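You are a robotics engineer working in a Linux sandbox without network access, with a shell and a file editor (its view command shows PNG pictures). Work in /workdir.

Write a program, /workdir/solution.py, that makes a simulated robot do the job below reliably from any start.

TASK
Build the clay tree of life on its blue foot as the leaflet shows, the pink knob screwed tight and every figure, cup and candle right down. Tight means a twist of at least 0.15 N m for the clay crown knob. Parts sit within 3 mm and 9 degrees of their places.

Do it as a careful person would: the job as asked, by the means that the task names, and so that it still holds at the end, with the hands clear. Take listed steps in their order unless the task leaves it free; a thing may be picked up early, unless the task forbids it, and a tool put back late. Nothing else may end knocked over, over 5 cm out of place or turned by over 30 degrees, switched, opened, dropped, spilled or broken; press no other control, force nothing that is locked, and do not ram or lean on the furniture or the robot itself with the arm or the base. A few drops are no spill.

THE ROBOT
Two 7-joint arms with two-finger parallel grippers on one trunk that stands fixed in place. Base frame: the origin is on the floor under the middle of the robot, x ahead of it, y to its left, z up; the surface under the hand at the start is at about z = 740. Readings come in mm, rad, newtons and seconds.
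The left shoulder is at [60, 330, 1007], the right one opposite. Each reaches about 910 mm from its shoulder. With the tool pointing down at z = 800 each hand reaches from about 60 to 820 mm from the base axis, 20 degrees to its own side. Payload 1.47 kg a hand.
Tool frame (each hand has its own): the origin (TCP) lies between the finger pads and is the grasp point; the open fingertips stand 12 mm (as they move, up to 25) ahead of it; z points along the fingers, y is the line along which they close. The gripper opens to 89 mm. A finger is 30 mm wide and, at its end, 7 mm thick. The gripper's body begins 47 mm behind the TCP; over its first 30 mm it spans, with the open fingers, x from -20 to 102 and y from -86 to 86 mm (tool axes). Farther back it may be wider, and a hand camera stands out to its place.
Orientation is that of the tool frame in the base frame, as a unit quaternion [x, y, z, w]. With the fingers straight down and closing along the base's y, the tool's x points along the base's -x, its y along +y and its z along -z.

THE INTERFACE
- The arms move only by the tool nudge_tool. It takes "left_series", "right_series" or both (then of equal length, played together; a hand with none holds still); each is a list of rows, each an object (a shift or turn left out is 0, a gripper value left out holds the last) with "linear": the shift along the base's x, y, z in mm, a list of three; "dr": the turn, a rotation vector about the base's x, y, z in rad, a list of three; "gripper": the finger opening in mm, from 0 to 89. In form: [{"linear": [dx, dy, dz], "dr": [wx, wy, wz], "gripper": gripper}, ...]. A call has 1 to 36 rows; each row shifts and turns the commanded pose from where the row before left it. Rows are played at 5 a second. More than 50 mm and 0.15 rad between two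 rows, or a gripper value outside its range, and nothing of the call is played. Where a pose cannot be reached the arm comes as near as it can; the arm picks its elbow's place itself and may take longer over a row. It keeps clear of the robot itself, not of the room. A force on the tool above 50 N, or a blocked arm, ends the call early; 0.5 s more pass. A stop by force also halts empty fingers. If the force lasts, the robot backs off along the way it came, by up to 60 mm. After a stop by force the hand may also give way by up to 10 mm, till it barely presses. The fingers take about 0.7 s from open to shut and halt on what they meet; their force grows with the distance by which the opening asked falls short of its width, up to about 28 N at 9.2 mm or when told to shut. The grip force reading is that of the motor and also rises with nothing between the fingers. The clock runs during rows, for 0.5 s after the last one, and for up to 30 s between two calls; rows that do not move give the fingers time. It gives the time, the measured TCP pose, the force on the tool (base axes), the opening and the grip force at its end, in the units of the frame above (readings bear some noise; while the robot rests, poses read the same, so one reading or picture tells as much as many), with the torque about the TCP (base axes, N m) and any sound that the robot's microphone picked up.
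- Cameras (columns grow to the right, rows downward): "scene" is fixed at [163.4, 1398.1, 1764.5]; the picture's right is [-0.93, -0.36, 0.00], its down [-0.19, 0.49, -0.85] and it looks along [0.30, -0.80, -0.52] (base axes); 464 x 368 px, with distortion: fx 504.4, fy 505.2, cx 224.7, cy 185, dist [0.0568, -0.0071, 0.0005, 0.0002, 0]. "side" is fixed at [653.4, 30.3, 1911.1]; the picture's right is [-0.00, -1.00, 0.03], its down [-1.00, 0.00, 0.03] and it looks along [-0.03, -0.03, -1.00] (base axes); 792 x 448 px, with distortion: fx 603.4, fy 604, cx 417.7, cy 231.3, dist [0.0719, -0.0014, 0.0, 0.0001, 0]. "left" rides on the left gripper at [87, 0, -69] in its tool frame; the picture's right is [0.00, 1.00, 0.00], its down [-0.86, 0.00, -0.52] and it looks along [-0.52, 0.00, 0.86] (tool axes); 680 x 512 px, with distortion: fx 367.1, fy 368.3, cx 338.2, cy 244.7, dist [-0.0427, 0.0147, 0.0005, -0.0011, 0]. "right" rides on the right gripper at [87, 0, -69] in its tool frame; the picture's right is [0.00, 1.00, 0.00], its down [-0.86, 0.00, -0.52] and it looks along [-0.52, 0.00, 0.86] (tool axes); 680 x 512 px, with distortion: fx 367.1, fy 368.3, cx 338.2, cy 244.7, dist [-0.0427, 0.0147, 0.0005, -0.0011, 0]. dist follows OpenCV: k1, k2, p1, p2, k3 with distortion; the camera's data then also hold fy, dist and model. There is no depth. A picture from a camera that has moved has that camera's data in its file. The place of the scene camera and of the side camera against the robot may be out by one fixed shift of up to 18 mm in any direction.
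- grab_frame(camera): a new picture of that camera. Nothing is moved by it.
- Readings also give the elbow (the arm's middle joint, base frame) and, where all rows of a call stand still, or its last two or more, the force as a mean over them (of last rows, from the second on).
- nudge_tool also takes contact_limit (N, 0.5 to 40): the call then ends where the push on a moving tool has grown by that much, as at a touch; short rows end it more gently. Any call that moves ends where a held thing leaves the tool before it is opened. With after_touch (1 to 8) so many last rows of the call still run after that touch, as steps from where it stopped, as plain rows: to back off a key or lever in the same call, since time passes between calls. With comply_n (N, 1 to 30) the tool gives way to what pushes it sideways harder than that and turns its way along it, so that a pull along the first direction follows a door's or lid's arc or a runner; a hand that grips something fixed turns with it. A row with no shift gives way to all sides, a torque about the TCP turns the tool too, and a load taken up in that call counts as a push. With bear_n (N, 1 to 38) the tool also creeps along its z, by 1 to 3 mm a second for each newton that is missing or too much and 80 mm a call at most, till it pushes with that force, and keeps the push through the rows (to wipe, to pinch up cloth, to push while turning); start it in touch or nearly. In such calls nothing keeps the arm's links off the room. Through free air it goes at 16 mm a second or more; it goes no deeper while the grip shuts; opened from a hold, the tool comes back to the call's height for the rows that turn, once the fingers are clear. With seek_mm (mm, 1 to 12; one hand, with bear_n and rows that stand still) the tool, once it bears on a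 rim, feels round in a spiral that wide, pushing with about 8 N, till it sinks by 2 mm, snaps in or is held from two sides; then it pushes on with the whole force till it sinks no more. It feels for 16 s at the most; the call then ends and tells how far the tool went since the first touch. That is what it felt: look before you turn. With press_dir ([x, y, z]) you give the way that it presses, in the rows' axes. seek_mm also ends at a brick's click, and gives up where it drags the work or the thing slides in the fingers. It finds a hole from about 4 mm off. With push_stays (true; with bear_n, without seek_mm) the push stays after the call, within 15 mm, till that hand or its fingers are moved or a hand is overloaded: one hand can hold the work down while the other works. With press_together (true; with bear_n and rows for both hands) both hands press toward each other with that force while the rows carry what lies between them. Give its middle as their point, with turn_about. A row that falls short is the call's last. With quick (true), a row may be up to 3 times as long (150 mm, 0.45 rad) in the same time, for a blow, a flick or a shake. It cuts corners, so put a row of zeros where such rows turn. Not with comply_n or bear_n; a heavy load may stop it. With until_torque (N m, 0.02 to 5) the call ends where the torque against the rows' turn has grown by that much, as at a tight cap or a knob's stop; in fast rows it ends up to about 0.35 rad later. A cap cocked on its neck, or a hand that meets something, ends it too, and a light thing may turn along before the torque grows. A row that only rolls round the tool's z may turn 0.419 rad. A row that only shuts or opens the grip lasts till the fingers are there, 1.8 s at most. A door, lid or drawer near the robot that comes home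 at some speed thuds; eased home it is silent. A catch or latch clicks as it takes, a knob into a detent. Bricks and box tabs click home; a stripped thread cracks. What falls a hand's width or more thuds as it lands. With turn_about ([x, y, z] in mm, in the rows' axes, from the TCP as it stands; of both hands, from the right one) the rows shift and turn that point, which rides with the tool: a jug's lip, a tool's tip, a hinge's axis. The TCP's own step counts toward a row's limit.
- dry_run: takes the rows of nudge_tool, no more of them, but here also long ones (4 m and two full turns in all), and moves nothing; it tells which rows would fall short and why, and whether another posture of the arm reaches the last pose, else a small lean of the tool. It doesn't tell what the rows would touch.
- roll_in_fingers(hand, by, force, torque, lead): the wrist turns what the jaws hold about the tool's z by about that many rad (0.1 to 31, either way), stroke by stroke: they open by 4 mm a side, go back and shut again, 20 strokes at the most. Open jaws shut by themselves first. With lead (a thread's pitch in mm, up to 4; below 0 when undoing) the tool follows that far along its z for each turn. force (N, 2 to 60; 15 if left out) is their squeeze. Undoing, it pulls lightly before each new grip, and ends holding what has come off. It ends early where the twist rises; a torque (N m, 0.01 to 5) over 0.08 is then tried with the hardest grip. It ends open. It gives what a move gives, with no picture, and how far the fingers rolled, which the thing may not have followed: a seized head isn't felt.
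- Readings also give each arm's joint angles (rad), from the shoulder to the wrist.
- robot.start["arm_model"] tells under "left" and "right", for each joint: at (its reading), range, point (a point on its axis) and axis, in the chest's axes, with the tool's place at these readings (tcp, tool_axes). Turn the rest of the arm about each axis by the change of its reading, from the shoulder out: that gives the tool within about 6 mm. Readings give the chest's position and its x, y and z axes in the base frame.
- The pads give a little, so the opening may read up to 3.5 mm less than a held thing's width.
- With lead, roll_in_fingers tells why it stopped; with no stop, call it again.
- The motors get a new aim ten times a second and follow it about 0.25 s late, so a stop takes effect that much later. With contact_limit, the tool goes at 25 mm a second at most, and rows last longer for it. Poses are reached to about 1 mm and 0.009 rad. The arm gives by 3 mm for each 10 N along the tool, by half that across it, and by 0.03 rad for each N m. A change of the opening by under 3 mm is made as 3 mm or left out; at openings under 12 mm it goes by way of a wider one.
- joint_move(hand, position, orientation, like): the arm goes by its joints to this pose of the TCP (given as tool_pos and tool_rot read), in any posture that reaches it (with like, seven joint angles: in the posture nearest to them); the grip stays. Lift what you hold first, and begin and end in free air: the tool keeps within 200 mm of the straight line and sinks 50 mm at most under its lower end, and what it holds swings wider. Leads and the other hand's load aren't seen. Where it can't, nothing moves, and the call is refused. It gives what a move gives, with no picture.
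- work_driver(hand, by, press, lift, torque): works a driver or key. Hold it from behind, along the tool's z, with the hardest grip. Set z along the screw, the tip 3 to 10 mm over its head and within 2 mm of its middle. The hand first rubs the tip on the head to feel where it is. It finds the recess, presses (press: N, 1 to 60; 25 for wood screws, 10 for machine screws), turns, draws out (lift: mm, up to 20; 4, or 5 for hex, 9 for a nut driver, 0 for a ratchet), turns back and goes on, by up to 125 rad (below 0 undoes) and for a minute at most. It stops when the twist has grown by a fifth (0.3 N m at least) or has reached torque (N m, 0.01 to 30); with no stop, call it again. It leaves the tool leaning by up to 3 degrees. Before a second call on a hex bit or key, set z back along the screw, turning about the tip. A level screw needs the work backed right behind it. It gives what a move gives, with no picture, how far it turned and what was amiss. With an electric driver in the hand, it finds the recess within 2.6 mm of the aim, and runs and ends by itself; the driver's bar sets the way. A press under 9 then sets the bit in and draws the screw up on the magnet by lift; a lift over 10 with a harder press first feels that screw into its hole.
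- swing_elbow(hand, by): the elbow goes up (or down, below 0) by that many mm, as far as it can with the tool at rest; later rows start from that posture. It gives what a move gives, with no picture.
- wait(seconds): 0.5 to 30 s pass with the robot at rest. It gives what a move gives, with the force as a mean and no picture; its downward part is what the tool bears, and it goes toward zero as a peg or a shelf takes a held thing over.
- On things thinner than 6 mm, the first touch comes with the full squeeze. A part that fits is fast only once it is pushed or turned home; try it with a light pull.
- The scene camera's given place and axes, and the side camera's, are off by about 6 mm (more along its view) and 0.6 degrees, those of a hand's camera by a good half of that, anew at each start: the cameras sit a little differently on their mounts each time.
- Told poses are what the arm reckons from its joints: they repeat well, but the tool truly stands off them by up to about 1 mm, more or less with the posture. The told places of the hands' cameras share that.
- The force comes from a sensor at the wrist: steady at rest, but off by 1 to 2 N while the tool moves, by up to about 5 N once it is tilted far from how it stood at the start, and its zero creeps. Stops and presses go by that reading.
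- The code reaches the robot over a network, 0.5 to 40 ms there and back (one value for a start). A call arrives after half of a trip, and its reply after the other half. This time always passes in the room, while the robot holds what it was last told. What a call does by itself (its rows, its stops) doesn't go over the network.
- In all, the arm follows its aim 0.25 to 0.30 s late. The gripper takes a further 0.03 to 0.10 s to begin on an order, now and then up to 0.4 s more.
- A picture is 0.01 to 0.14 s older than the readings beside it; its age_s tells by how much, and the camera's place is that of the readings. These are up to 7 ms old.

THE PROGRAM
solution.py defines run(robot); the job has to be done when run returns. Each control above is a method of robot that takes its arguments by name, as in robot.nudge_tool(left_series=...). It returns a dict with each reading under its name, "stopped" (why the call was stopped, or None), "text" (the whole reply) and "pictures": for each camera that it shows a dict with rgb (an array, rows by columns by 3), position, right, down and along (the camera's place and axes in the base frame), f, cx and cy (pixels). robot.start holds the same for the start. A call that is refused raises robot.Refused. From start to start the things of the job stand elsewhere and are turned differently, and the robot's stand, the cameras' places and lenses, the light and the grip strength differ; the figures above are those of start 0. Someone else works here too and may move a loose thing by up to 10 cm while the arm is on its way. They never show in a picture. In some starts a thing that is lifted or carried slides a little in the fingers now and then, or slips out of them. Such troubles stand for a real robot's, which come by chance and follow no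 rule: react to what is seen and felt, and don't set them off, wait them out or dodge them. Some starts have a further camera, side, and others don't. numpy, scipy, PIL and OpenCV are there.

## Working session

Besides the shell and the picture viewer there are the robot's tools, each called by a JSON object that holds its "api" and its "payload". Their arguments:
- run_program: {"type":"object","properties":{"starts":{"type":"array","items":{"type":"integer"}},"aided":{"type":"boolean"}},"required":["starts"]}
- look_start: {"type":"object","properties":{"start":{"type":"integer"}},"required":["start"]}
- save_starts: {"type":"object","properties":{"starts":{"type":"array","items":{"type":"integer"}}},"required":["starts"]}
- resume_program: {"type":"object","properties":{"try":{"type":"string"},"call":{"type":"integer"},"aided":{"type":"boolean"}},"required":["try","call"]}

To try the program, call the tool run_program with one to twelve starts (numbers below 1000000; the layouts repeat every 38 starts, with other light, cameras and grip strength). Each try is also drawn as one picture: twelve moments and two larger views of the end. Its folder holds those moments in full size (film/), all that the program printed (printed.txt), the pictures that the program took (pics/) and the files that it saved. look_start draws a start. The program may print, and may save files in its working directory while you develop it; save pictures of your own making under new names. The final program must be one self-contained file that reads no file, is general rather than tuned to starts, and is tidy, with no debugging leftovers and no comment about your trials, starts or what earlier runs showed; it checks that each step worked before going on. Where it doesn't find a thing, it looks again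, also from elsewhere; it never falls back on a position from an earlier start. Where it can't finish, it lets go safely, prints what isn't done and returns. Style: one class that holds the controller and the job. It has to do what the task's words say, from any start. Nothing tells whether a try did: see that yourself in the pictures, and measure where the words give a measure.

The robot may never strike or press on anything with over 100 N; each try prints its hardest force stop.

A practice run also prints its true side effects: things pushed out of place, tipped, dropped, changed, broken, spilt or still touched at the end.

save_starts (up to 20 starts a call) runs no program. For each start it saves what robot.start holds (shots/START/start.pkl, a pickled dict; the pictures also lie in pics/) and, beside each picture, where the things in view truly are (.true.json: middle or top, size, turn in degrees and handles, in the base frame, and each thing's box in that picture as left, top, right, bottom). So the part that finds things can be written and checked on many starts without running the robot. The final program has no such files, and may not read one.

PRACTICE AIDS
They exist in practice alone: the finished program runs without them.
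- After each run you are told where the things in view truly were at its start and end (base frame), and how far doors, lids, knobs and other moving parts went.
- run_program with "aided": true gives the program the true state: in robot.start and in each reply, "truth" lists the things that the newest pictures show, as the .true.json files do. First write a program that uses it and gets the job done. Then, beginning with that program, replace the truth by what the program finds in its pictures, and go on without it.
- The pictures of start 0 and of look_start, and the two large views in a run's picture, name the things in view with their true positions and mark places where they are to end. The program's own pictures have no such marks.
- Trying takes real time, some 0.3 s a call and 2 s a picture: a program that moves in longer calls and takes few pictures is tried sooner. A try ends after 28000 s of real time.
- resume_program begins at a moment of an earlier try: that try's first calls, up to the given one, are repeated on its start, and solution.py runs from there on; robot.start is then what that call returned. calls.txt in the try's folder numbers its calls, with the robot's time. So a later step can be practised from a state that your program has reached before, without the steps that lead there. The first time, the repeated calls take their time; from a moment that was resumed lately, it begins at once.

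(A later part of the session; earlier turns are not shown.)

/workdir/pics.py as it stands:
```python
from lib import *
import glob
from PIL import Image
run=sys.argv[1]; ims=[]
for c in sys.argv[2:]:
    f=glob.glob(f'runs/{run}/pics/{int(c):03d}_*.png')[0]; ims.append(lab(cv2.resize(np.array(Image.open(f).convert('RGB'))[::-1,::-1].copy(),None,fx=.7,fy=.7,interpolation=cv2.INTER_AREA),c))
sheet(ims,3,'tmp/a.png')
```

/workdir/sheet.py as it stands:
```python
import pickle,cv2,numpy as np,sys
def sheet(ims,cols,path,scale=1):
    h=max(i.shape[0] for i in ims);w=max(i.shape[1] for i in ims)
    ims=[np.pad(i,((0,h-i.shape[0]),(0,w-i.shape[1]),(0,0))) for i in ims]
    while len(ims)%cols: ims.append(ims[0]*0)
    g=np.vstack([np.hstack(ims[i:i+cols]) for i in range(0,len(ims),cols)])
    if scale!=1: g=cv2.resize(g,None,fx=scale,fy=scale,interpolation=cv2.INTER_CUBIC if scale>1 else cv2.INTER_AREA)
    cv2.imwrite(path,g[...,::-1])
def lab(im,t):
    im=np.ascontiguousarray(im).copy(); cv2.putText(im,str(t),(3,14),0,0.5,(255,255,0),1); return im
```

View /workdir/tmp/a.png

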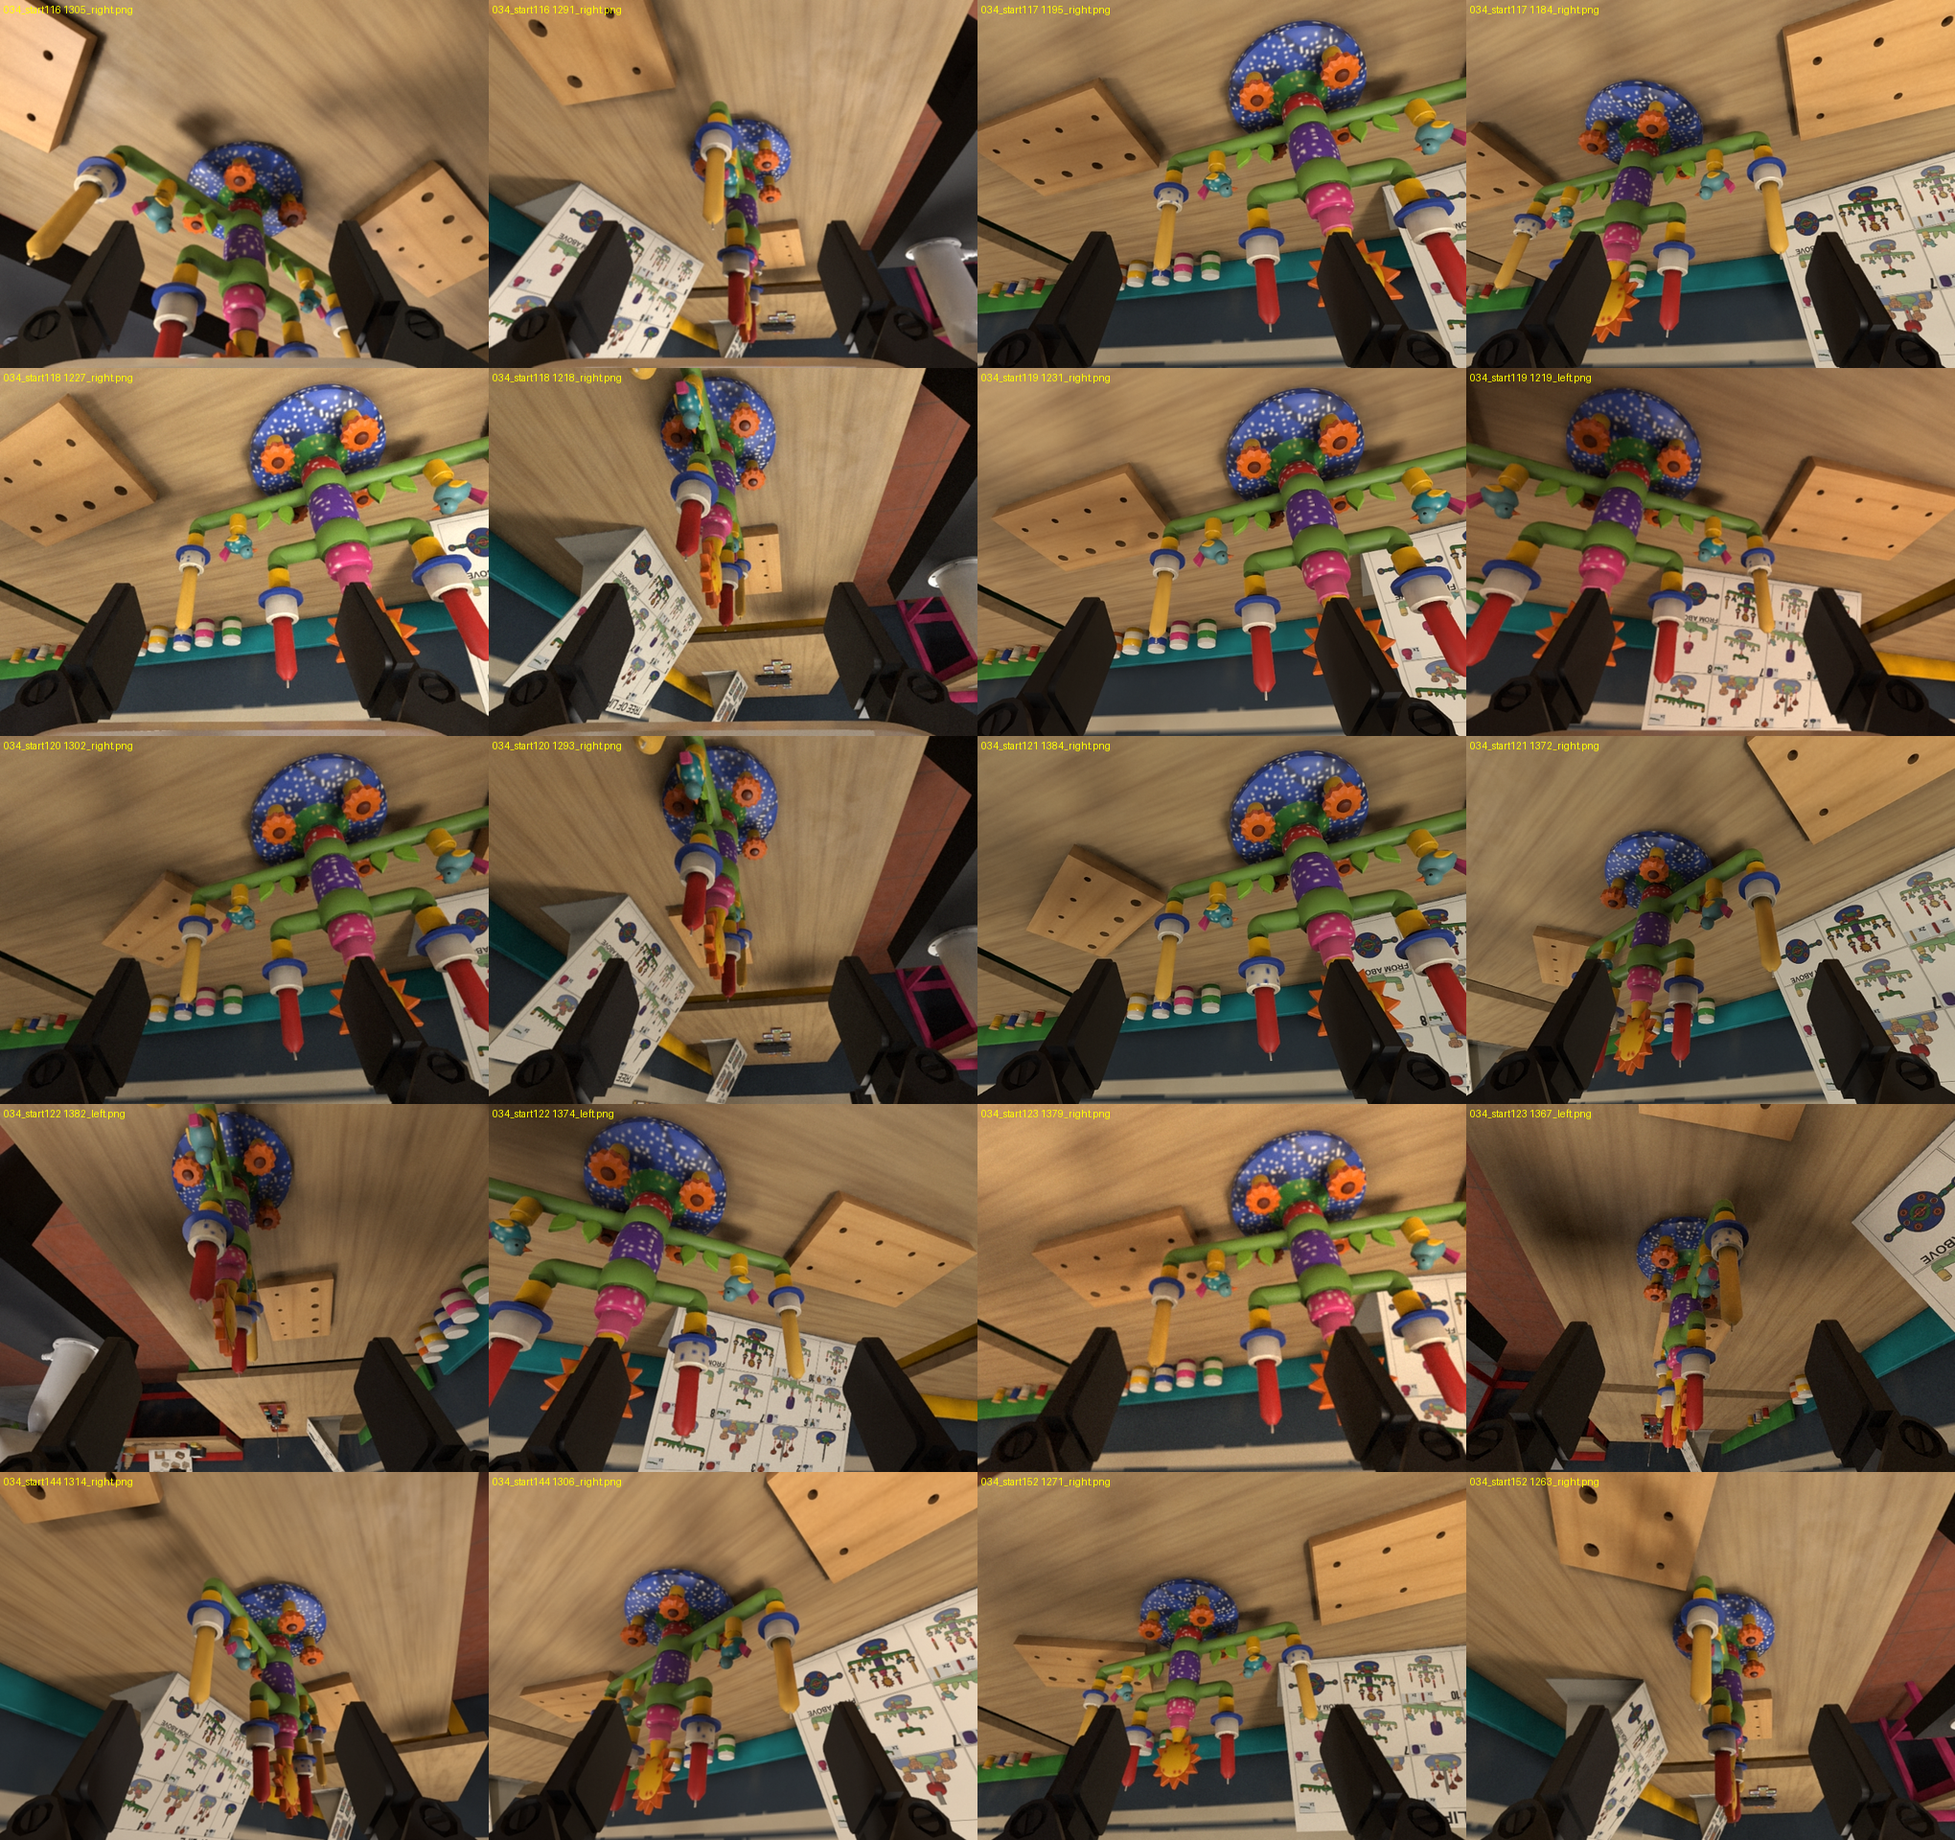

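```bash
cd /workdir && cat runs/034_start123/printed.txt; grep -v -E "s (nudge_tool|wait|grab_frame|dry_run)$" runs/034_start123/calls.txt | head -30; ls runs/034_start123/pics/*.png | sed 's/.*\///; s/.png//; s/_left/L/; s/_right/R/' | sort -n | tr '\n' ' '
```

```text
upper left cup: the fingers did not close on the cup
lower right cup: the cup is no longer where it was
lower right cup: the left hand was stopped: stopped in row 6 (left hand): the held thing left the tool; the commanded pose is now the measured one
lower right cup: the cup is no longer where it was
The tree is built.
49 86.3 s joint_move
52 94.0 s joint_move
218 354.3 s joint_move
308 467.1 s joint_move
320 490.8 s joint_move
413 628.4 s joint_move
456 686.7 s joint_move
741 1106.8 s roll_in_fingers
746 1163.8 s roll_in_fingers
751 1207.3 s roll_in_fingers
949 1506.3 s joint_move
983 1549.1 s joint_move
1127 1767.2 s joint_move
1293 1985.7 s joint_move
000L 000R 000_scene 000_side 005L 008L 012L 015L 019L 022L 026L 032R 035R 039R 042R 046R 049R 053R 068L 073L 079L 089L 093L 110L 116L 121L 127L 137L 142L 157L 163L 167L 173L 182L 186L 201L 207L 211L 217L 226L 243R 247R 256R 264R 269R 283R 289R 293R 298R 307R 311R 342R 351R 355R 364R 372R 376R 405R 413L 417L 423L 431L 449R 453R 461R 470R 474R 479L 497R 505L 509L 514L 523L 539L 543L 549L 557L 561L 566R 584L 589L 593L 597L 601L 606L 615L 619L 623R 641L 646L 651L 656L 664L 668L 695L 700L 704L 709L 717L 721L 744L 750R 754R 759R 767R 771R 784R 791L 797L 802L 808L 819L 826R 830R 837R 847R 851R 856R 865R 869R 882R 887R 891R 896R 904R 908R 922R 928R 932R 937R 945R 949R 962R 967R 971R 978R 986R 1001L 1005L 1013L 1022L 1026L 1040L 1048L 1052L 1056L 1060L 1064L 1069L 1074L 1084L 1088L 1092L 1097L 1101L 1105L 1109L 1114L 1119L 1127L 1131L 1146L 1151L 1155L 1160L 1168L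 1172L 1186L 1194R 1199R 1204R 1212R 1216R 1231R 1236R 1240R 1245R 1253R 1257R 1271R 1277R 1281R 1286R 1294R 1298R 1312R 1317R 1322R 1327R 1335R 1339R 1355R 1363L 1367L 1374R 1379R 
```

View /workdir/runs/034_start123/film.png

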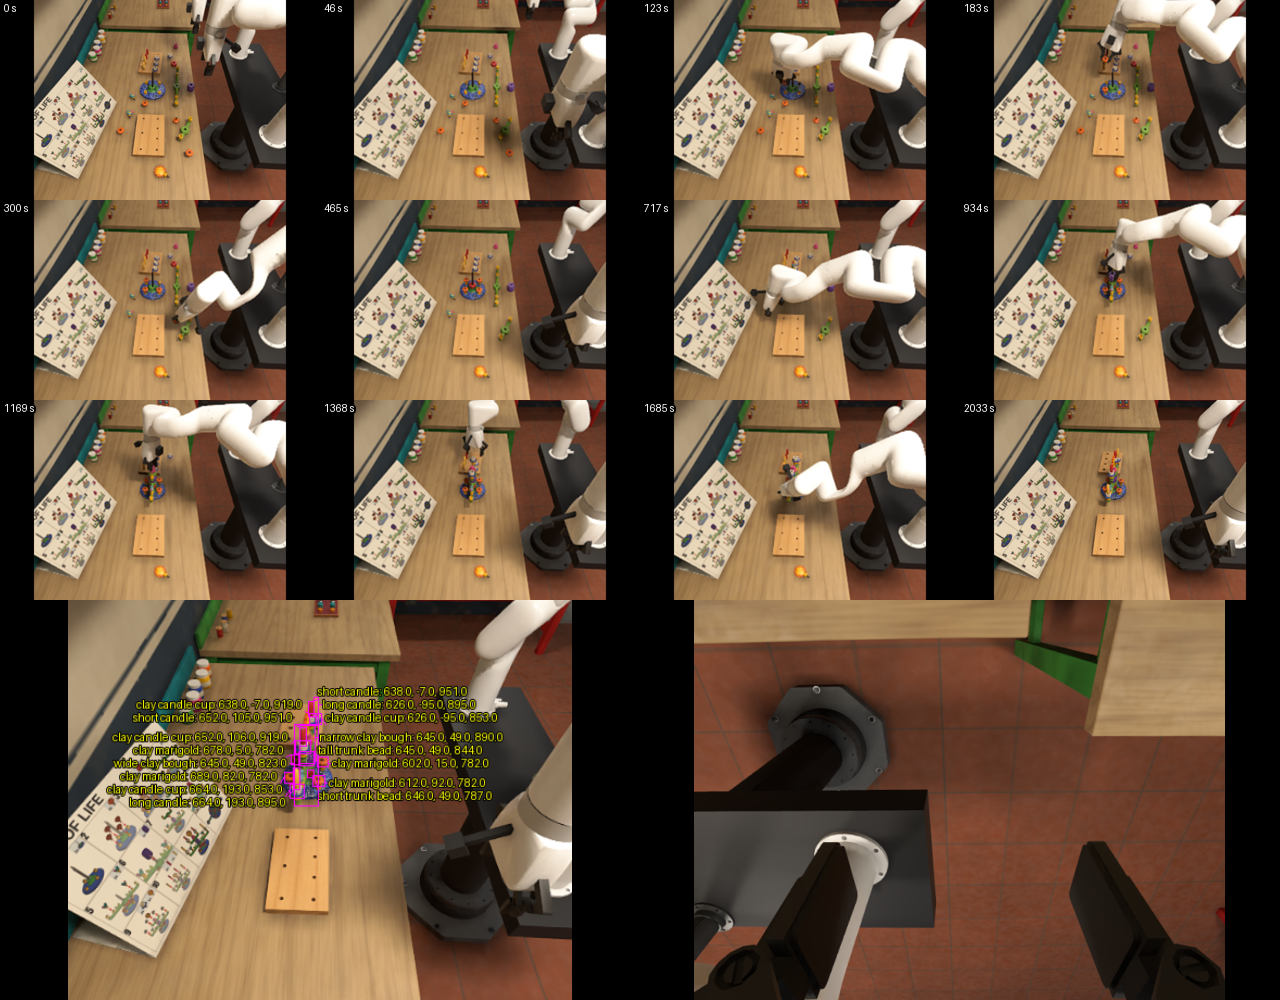

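```bash
cd /workdir && python3 pics.py 034_start123 819 826 830 837 847 851 856 865 869 && cp tmp/a.png tmp/b.png && python3 pics.py 034_start123 986 1001 1005 1013 1022 1026 1040 1048 1052 1056 1060 1064; cat runs/034_start123/pics/819_left.json | head -c 700; cat lib.py
```

```text
{"position": [639.2, -39.6, 1047.1], "right": [-0.9942, 0.1068, -0.0057], "down": [0.0886, 0.8519, 0.5162], "along": [0.06, 0.5127, -0.8565], "f": 367.1, "cx": 338.2, "cy": 244.7, "fy": 368.3, "dist": [-0.0427, 0.0147, 0.0005, -0.0011, 0], "model": "radial", "age_s": 0.033}import glob,os,pickle,sys
def _load(upto):
    for f in sorted(glob.glob('/workdir/src/*.py')):
        if os.path.basename(f)[0]<=upto: exec(compile(open(f).read(),f,'exec'),globals())
_load(os.environ.get('UPTO','z'))
from sheet import sheet,lab
PAINT=np.array([(140,108,72),(90,40,40),(220,160,100),(255,100,0),(255,220,0),(0,200,200),(255,100,200),(220,0,0),(130,0,200),(0,180,0),(0,0,255),(255,255,255),(0,0,0)],np.uint8)
def mkview(p,gain=None):
    rgb,f,c=straightened(p); g=wood_gain(rgb) if gain is None else gain
    return Record(rgb=np.float32(rgb*g),f=f,centre=c,pose=camera_pose(p),gain=g)
def overlay(view,bodies,pad=12,size=420,edges=True,gamma=0.75,flip=True,others=()):
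    px=np.concatenate([project(view,apply(T,s.points)) for S,T in bodies for s in S])
    H,W=view.rgb.shape[:2]
    lo=np.maximum(px.min(0)-pad,0);hi=np.minimum(px.max(0)+pad,[W,H])
    if (hi<=lo+2).any(): return np.zeros((size,size,3),np.uint8)
    k=size/(hi-lo).max(); M=np.array([[k,0,-lo[0]*k],[0,k,-lo[1]*k]])
    im=cv2.warpAffine(np.uint8(255*(np.clip(view.rgb,0,255)/255)**gamma),M,tuple(np.int32((hi-lo)*k)),flags=cv2.INTER_CUBIC)
    if edges:
      for S,T in bodies:
        P,N,C=outline(view,S,T,[b for b in bodies if b[0] is not S or b[1] is not T]+list(others),spacing=max(0.7,5/k))
        for u in (project(view,P)-lo)*k: cv2.circle(im,tuple(np.int32(u*16)),12,(0,255,255),-1,cv2.LINE_AA,4)
    return im[::-1,::-1] if flip else im
```

View /workdir/tmp/b.png

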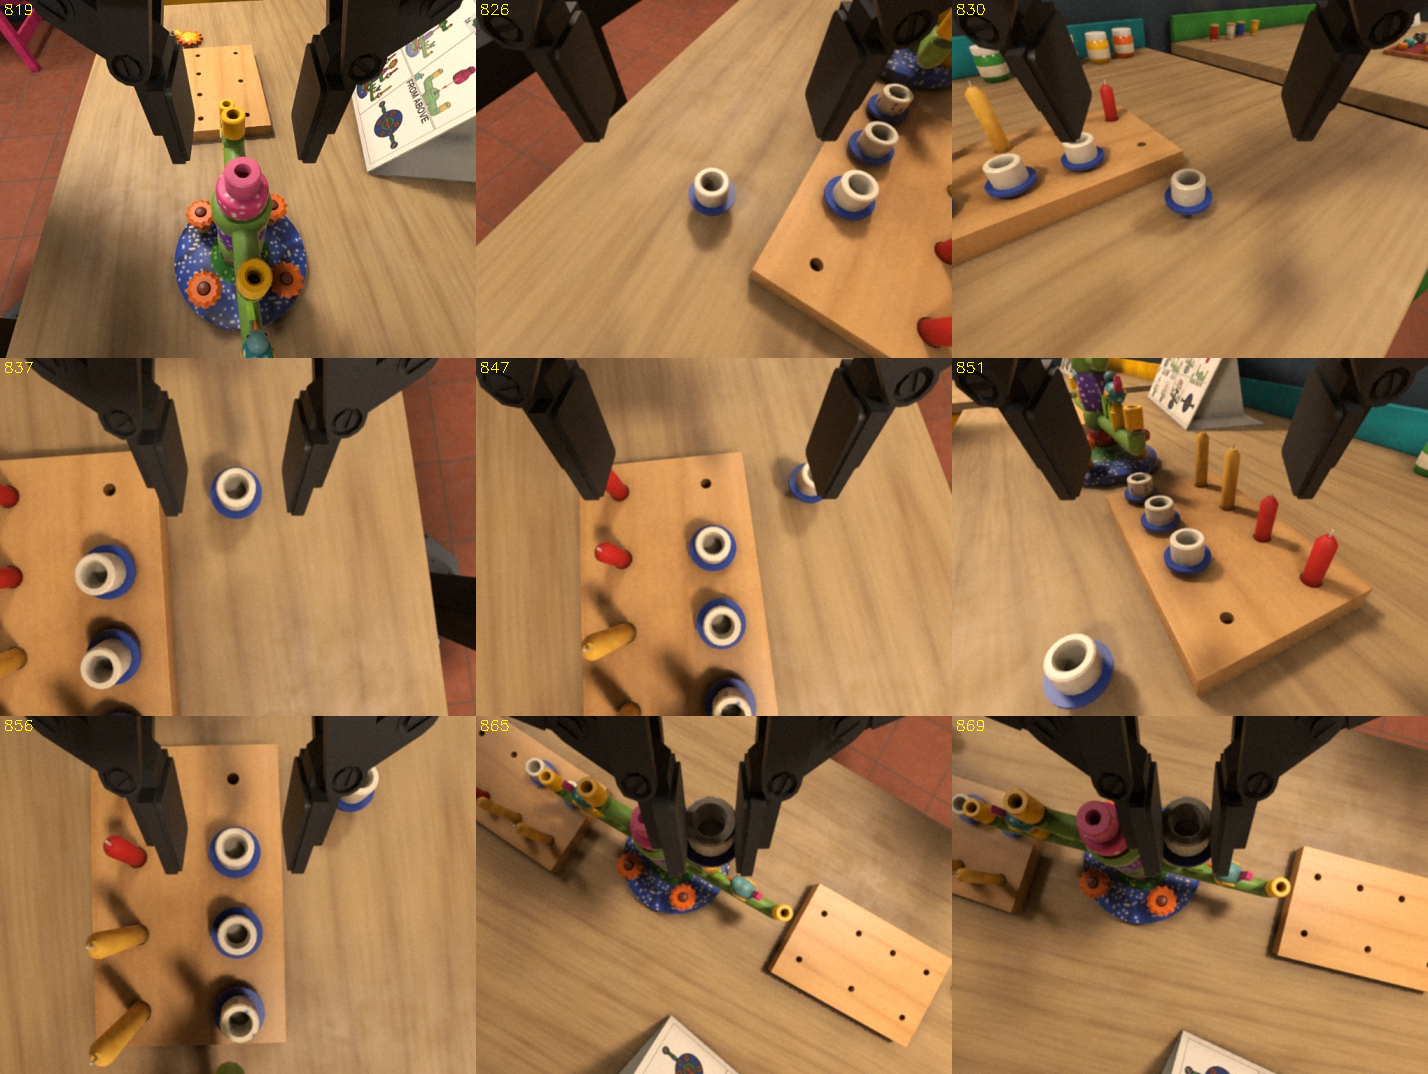

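View /workdir/tmp/a.png

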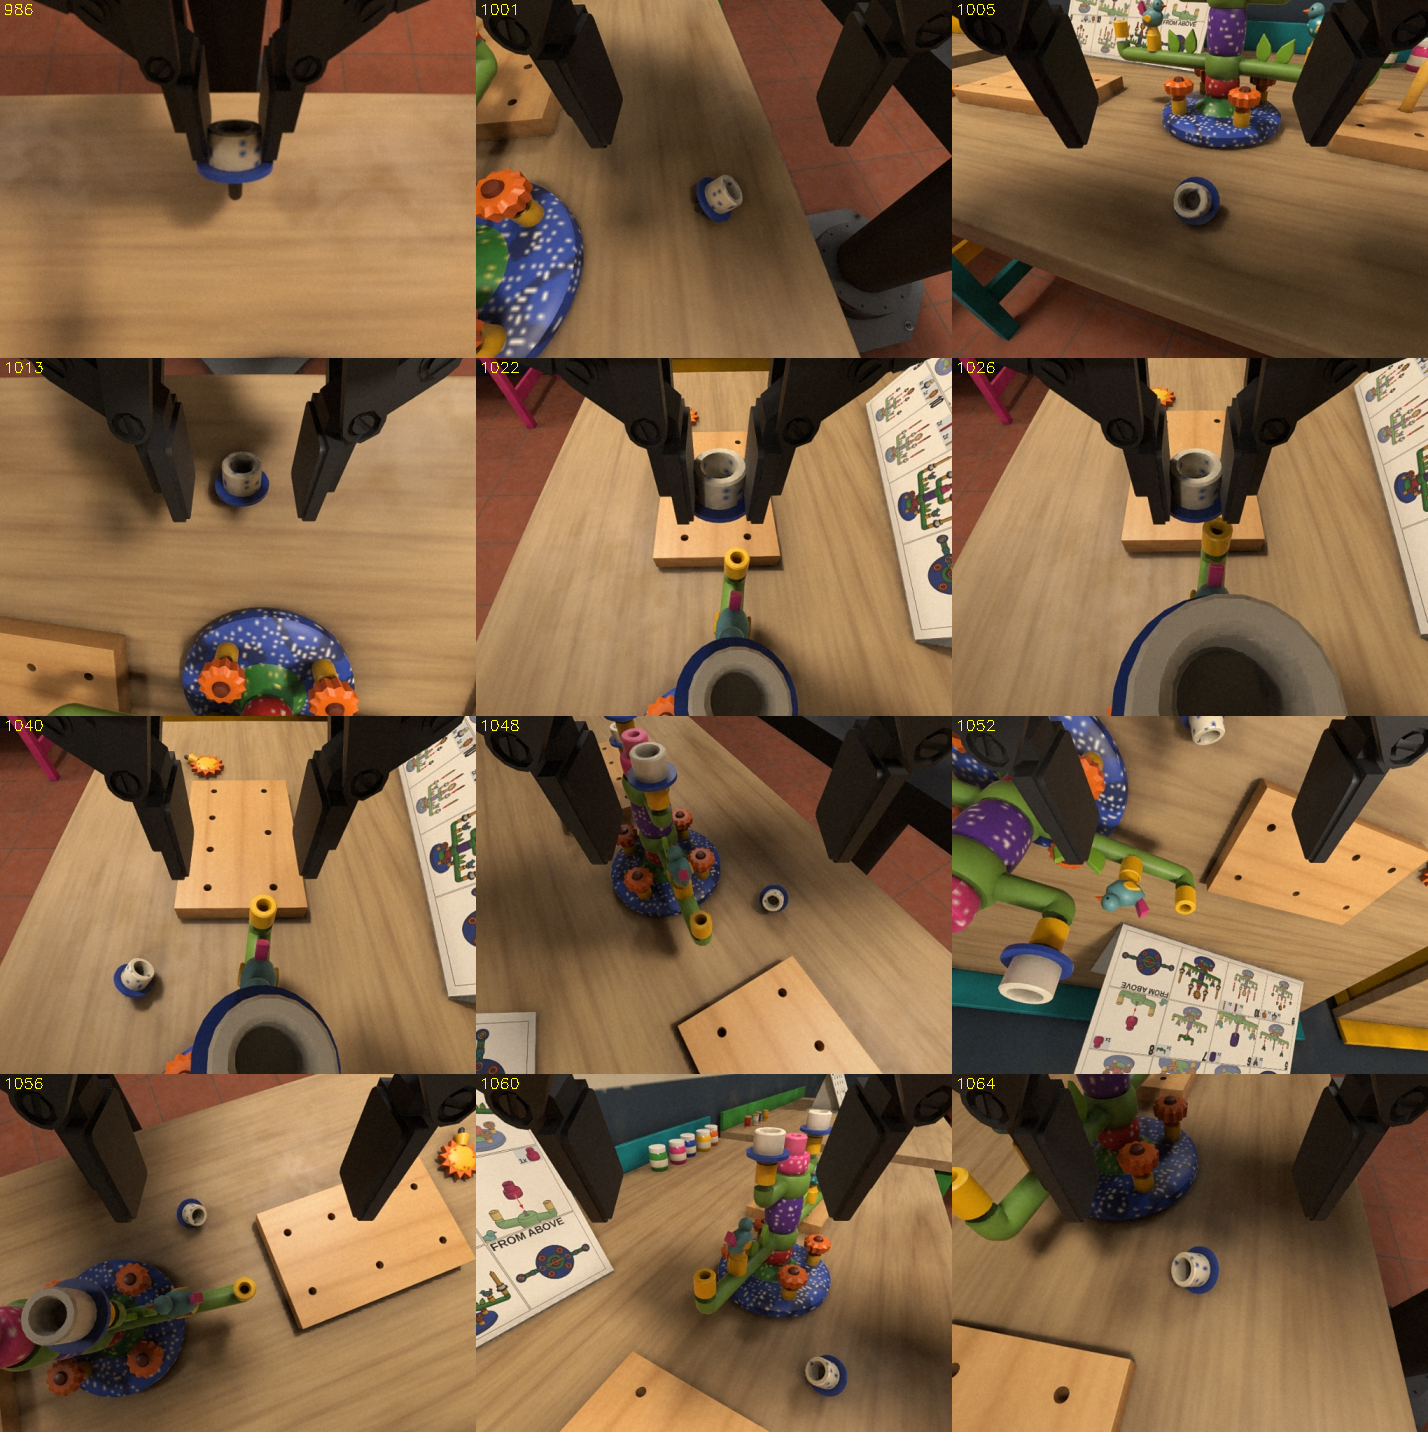

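```bash
cd /workdir && cat src/d_vision.py && sed -n 1,140p src/e_find.py
```

```text
# ---------------------------------------------------------------- pictures

def colour_features(rgb):
    logs = np.log(np.asarray(rgb, np.float32) + 8)
    return np.stack([logs[..., 0] - logs[..., 1], logs[..., 2] - logs[..., 1],
                     np.log(np.mean(rgb, -1) + 8)], -1)


def colour_table():
    """For each of 64 x 64 x 64 colours, the chance of each paint."""
    grid = np.stack(np.meshgrid(*[np.arange(64) * 4 + 1.5] * 3, indexing="ij"), -1)
    features = colour_features(grid.reshape(-1, 3))
    chances = np.full((len(features), len(COLOURS)), 1e-5, np.float32)
    for name, weight, mean, (a, b, c, d, e, f) in PALETTE:
        spread = np.array([[a, 0, 0], [b, c, 0], [d, e, f]])
        away = ((features - mean) @ np.linalg.inv(spread).T) ** 2
        chances[:, COLOURS.index(name)] += weight / (a * c * f) * (1 + away.sum(1) / 8) ** -5.5
    return chances / chances.sum(1, keepdims=True)


CHANCES = colour_table()


def chances_of(rgb):
    cell = np.clip(rgb, 0, 255).astype(np.int32) >> 2
    return CHANCES[(cell[..., 0] << 12) + (cell[..., 1] << 6) + cell[..., 2]]


def straightened(picture):
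    """The picture without lens distortion, and its focal length and centre."""
    f, cx, cy = picture["f"], picture["cx"], picture["cy"]
    lens = np.array([[f, 0, cx], [0, picture.get("fy", f), cy], [0, 0, 1]])
    ideal = np.array([[f, 0, cx], [0, f, cy], [0, 0, 1]])
    maps = cv2.initUndistortRectifyMap(lens, np.array(picture.get("dist", np.zeros(5)), float), None,
                                       ideal, picture["rgb"].shape[1::-1], cv2.CV_32FC1)
    rgb = cv2.remap(np.float32(picture["rgb"]), *maps, cv2.INTER_CUBIC, borderMode=cv2.BORDER_REPLICATE)
    return np.clip(rgb, 0, 255), f, np.array([cx, cy])


def camera_pose(picture):
    axes = np.column_stack([picture["right"], picture["down"], picture["along"]])
    return pose(picture["position"], Rotation.from_matrix(axes).as_matrix())


def wood_gain(rgb):
    """Factors that bring the table's colour in this picture to the palette's."""
    pixels = rgb[::3, ::3].reshape(-1, 3)
    features = colour_features(pixels)
    centre = colour_features(WOOD)[:2]
    for width in (0.16, 0.08, 0.05):
        wood = (np.abs(features[:, :2] - centre).max(1) < width) & (pixels[:, 1] > 45)
        if wood.sum() < 200:
            return np.ones(3)
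        centre = np.median(features[wood, :2], 0)
    return WOOD / np.median(pixels[wood], 0)


def project(view, points):
    local = apply(inverse(view.pose), points)
    return local[..., :2] / np.maximum(local[..., 2:], 1) * view.f + view.centre


def rays(view, pixels):
    local = np.column_stack([(np.reshape(pixels, (-1, 2)) - view.centre) / view.f,
                             np.ones(np.size(pixels) // 2)])
    return local @ view.pose[:3, :3].T / np.linalg.norm(local, axis=1, keepdims=True)


def at_height(view, pixel, height):
    direction = rays(view, pixel)[0]
    return view.pose[:3, 3] + direction * (height - view.pose[2, 3]) / min(direction[2], -1e-3)


def in_picture(view, pixels, margin=0):
    return ((pixels >= margin) & (pixels <= np.array(view.rgb.shape[1::-1]) - 1 - margin)).all(-1)


def sample(image, pixels):
    pixels = np.float32(pixels)
    return cv2.remap(image, pixels[..., 0], pixels[..., 1], cv2.INTER_LINEAR,
                     borderMode=cv2.BORDER_REPLICATE)


def first_hit(view, bodies, pixels):
    """Depth and colour (-1: nothing) of what the posed bodies show at these pixels."""
    directions = rays(view, pixels)
    depth = np.full(len(directions), np.inf)
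    colour = np.full(len(directions), -1)
    for solids, place in bodies:
        reach, index = cast(solids, apply(inverse(place), view.pose[:3, 3]), directions @ place[:3, :3])
        nearer = reach < depth
        depth[nearer] = reach[nearer]
        colour[nearer] = np.array([piece.colour for piece in solids])[index[nearer]]
    return depth, colour


def outline(view, solids, place, others=(), spacing=2.0):
    """Visible colour edges of a posed body: points, outward image normals, inner colours."""
    points, normals, colours = [], [], []
    for piece in solids:
        corners = apply(place, piece.points)
        if apply(inverse(view.pose), corners)[:, 2].min() < 20:
            continue
        pixels = project(view, corners)
        ring = cv2.convexHull(np.float32(pixels), returnPoints=False).ravel()
        ring = np.append(ring, ring[0])
        sides = np.diff(pixels[ring], axis=0)
        lengths = np.linalg.norm(sides, axis=1) + 1e-9
        ends = np.cumsum(lengths)
        along = np.arange(spacing / 2, ends[-1], max(spacing, ends[-1] / 300))
        side = np.searchsorted(ends, along)
        share = (1 - (ends[side] - along) / lengths[side])[:, None]
        points.append(corners[ring[side]] * (1 - share) + corners[ring[side + 1]] * share)
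        normals.append(sides[side, ::-1] * (1, -1) / lengths[side, None])
        colours.append(np.full(len(side), piece.colour))
    if not points:
        return np.zeros((0, 3)), np.zeros((0, 2)), np.zeros(0, int)
    points, normals, colours = map(np.concatenate, (points, normals, colours))
    pixels = project(view, points)
    probes = np.concatenate([pixels + normals * step for step in (-1.0, 0.7, 2.2)])
    depth, seen = (a.reshape(3, -1) for a in first_hit(view, [(solids, place)], probes))
    own = np.linalg.norm(points - view.pose[:3, 3], axis=1)
    keep = in_picture(view, pixels, 6) & (seen[0] == colours) & (seen[1:] != colours).all(0)
    keep &= depth[1] > own - 1.5
    depth, seen = (a.reshape(3, -1) for a in first_hit(view, others, probes))
    keep &= (depth > own).all(0) & (seen[1:] != colours).all(0)
    return points[keep], normals[keep], colours[keep]


def find_edges(view, points, normals, colours, reach):
    """How far along its normal each outline point's edge lies in the picture, and how clearly."""
    steps = np.arange(-reach - 2, reach + 2.01, 0.5)
    profile = sample(view.rgb, project(view, points)[:, None] + normals[:, None] * steps[:, None])
    inside = np.take_along_axis(chances_of(profile), colours[:, None, None], 2)[..., 0]
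    slope = np.linalg.norm(profile[:, 5:-3] - profile[:, 3:-5], axis=2)
    drop = np.clip((inside[:, :-8] + inside[:, 1:-7] - inside[:, 7:-1] - inside[:, 8:]) / 2, 0, 1)
    steps = steps[4:-4]
    peak = np.zeros(slope.shape, bool)
    peak[:, 1:-1] = (slope[:, 1:-1] >= slope[:, :-2]) & (slope[:, 1:-1] >= slope[:, 2:])
    merit = peak * drop * np.minimum(slope / 12, 1)
    best = np.clip((merit * np.exp(-(steps / reach) ** 2)).argmax(1), 1, len(steps) - 2)
    rows = np.arange(len(best))
    before, top, after = (slope[rows, best + k] for k in (-1, 0, 1))
    fine = np.clip(0.25 * (after - before) / np.maximum(2 * top - before - after, 1e-6), -0.25, 0.25)
    return steps[best] + fine, merit[rows, best]


def edge_terms(view, solids, place, others, reach, centre, spacing=2.0):
    """Edge offsets, their weights and their slopes against a move of the body about centre."""
    points, normals, colours = outline(view, solids, place, others, spacing)
    if not len(points):
        return np.zeros(0), np.zeros(0), np.zeros((0, 6))
    offsets, merit = find_edges(view, points, normals, colours, reach)
    local = apply(inverse(view.pose), points)
    pull = np.column_stack([normals, -(normals * local[:, :2]).sum(1) / local[:, 2]])
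    pull = (pull * view.f / local[:, 2:]) @ view.pose[:3, :3].T
    return offsets, merit, np.column_stack([pull, np.cross(points - centre, pull)])


# ---------------------------------------------------------------- finding things

def spread_directions(count):
    height = 1 - (2 * np.arange(count) + 1) / count
    around = np.arange(count) * np.pi * (3 - 5 ** 0.5)
    return np.column_stack([np.cos(around), np.sin(around), 0 * height]) * np.sqrt(1 - height ** 2)[:, None] \
        + np.outer(height, Z)


DIRECTIONS = spread_directions(300)


def develop(view, rgb):
    view.rgb = np.float32(rgb)
    cell = np.clip(cv2.GaussianBlur(view.rgb, (0, 0), 0.7), 0, 255).astype(np.int32) >> 2
    view.cell = (cell[..., 0] << 12) + (cell[..., 1] << 6) + cell[..., 2]


def make_view(picture, place, gain, fingers):
    rgb, f, centre = straightened(picture)
    view = Record(f=f, centre=centre, pose=place, fingers=fingers)
    develop(view, rgb * gain)
    view.hidden = silhouette(view, fingers, 3)
    return view


def silhouette(view, bodies, grow=0):
    mask = np.zeros(view.rgb.shape[:2], np.uint8)
    for solids, place in bodies:
        for piece in solids:
            corners = apply(place, piece.points)
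            if apply(inverse(view.pose), corners)[:, 2].min() > 5:
                cv2.fillConvexPoly(mask, cv2.convexHull(np.int32(project(view, corners).round())), 1)
    return cv2.dilate(mask, np.ones((2 * grow + 1, 2 * grow + 1), np.uint8)) > 0


def pixels_of(view, points):
    """Rows and columns of the points, and whether they are in open view."""
    pixels = project(view, points)
    inside = in_picture(view, pixels)
    columns, rows = np.moveaxis(np.where(inside[..., None], pixels + 0.5, 0).astype(int), -1, 0)
    return rows, columns, inside & ~view.hidden[rows, columns]


def look_of(sort, direction):
    """Evenly spread points on and just round the kind as seen from one of the DIRECTIONS."""
    if direction not in sort.looks:
        frame = pose(sort.centre + DIRECTIONS[direction] * 3000) @ aligning(Z, -DIRECTIONS[direction])
        flat = apply(inverse(frame), sort.corners)[:, :2]
        step = np.sqrt(np.ptp(flat, axis=0).prod() / 400)
        lines = (np.arange(a - 2.5 * step, b + 3 * step, step) for a, b in zip(flat.min(0), flat.max(0)))
        grid = np.stack(np.meshgrid(*lines, [3000.0]), -1).reshape(-1, 3) @ frame[:3, :3].T
        grid /= np.linalg.norm(grid, axis=1, keepdims=True)
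        depth, index = cast(sort.solids, frame[:3, 3], grid)
        hit = np.flatnonzero(index >= 0)
        gap, nearest = cKDTree(3000 * grid[hit]).query(3000 * grid)
        keep = (gap == 0) | (gap > 1.2 * step) & (gap < 2.5 * step)
        source = hit[nearest[keep]]
        sort.looks[direction] = Record(
            points=frame[:3, 3] + grid[keep] * depth[source, None], inside=gap[keep] == 0, area=step ** 2,
            colours=np.array([piece.colour for piece in sort.solids])[index[source]])
    return sort.looks[direction]


def agreement(sort, places, views, ground=-np.inf, others=()):
    """For each pose: the area whose colour is right less the area where it is wrong, and the area seen."""
    places = np.asarray(places)
    gain, area = np.zeros((2, len(places)))
    centres = places[:, :3, :3] @ sort.centre + places[:, :3, 3]
    for view in views:
        toward = np.einsum("nji,nj->ni", places[:, :3, :3], view.pose[:3, 3] - centres)
        nearest = (toward @ DIRECTIONS.T).argmax(1)
        for direction in np.unique(nearest):
            look, group = look_of(sort, direction), nearest == direction
            world = look.points @ places[group, :3, :3].transpose(0, 2, 1) + places[group, None, :3, 3]
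            rows, columns, open_ = pixels_of(view, world)
            open_ &= world[..., 2] > ground - np.where(look.inside, 0.5, 50)
            if others:
                depth = first_hit(view, others, project(view, world))[0].reshape(open_.shape)
                open_ &= depth > np.linalg.norm(world - view.pose[:3, 3], axis=2) - np.where(look.inside, 1.5, 6)
            chance = CHANCES[view.cell[rows, columns], look.colours]
            gain[group] += look.area * (np.where(look.inside, 2 * chance - 1, -1.5 * chance) * open_).sum(1)
            area[group] += look.area * (open_ & look.inside).sum(1)
    return gain / len(views), area / len(views)


def climb(sort, places, views, ground, moves, scales):
    """Moves each pose for as long as that makes it agree better with the views."""
    places = np.array(places)
    rows = np.arange(len(places))
    for scale in scales:
        steps = [np.zeros(6)] + [way * scale * np.array(move, float) for move in moves for way in (-1, 1)]
        centres = places[:, :3, :3] @ sort.centre + places[:, :3, 3]
        frames = [turn(Z, heading(place[:3, 0]))[:3, :3] for place in places]
        tries = np.array([[moved(place, np.r_[frame @ step[:3], step[3:]], centre) for step in steps]
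                          for place, centre, frame in zip(places, centres, frames)])
        gain = agreement(sort, tries.reshape(-1, 4, 4), views, ground)[0].reshape(len(places), -1)
        places, best = tries[rows, gain.argmax(1)], gain.max(1)
    return places[np.argsort(-best)]


def leeway(sizes, frame=np.eye(4)):
    """The covariance of a pose, from its spread in mm and degrees along a frame's axes."""
    moves = np.kron(np.eye(2), frame[:3, :3]) * np.r_[sizes[:3], np.radians(sizes[3:])]
    return moves @ moves.T


def fit(sort, place, views, freedom, others=(), reaches=(5, 3, 2, 2), ground=None):
    """Lays the outline on the pictures' edges; freedom is the pose's covariance, or its spread in the base's axes."""
    start, centre = place, apply(place, sort.centre)
    firmness = np.linalg.inv(freedom if np.ndim(freedom) == 2 else leeway(freedom))
    for reach in reaches:
        middle = apply(place, sort.centre)
        terms = [edge_terms(view, sort.solids, place, [*view.fingers, *others], reach, middle) for view in views]
        offsets, merit, slopes = (np.concatenate(column) for column in zip(*terms))
        drift = np.r_[middle - centre, rotation_between(start, place)]
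        prior, pull = firmness, -firmness @ drift
        if ground is not None:
            corners = apply(place, sort.corners)
            lowest = corners[corners[:, 2].argmin()]
            row = np.r_[Z, np.cross(lowest - middle, Z)]
            prior, pull = prior + np.outer(row, row), pull + row * (ground - lowest[2])
        step = np.zeros(6)
        for width in (reach, reach / 2, reach / 3):
            weights = 0.5 * merit / (1 + ((offsets - slopes @ step) / width) ** 2) ** 2
            normal = slopes.T @ (slopes * weights[:, None]) + prior
            step = np.linalg.solve(normal, slopes.T @ (weights * offsets) + pull)
        place = moved(place, step, middle)
    matched = (merit > 0.2) & (np.abs(offsets - slopes @ step) < 1.2)
    gain, area = (value[0] for value in agreement(sort, [place], views, others=others))
    return Record(kind=sort, pose=place, edges=matched.sum() / max(len(matched), 20), gain=gain,
                  colour=gain / max(area, 1), area=area)


def best_views(views, point, count):
    """The nearest views that have the point in open sight."""
    around = point + np.array([(0, 0, 0), (12, 0, 0), (-12, 0, 0), (0, 12, 0), (0, -12, 0)])
    views = [view for view in views if pixels_of(view, around)[2].all()]
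    return sorted(views, key=lambda view: np.linalg.norm(view.pose[:3, 3] - point))[:count]
```

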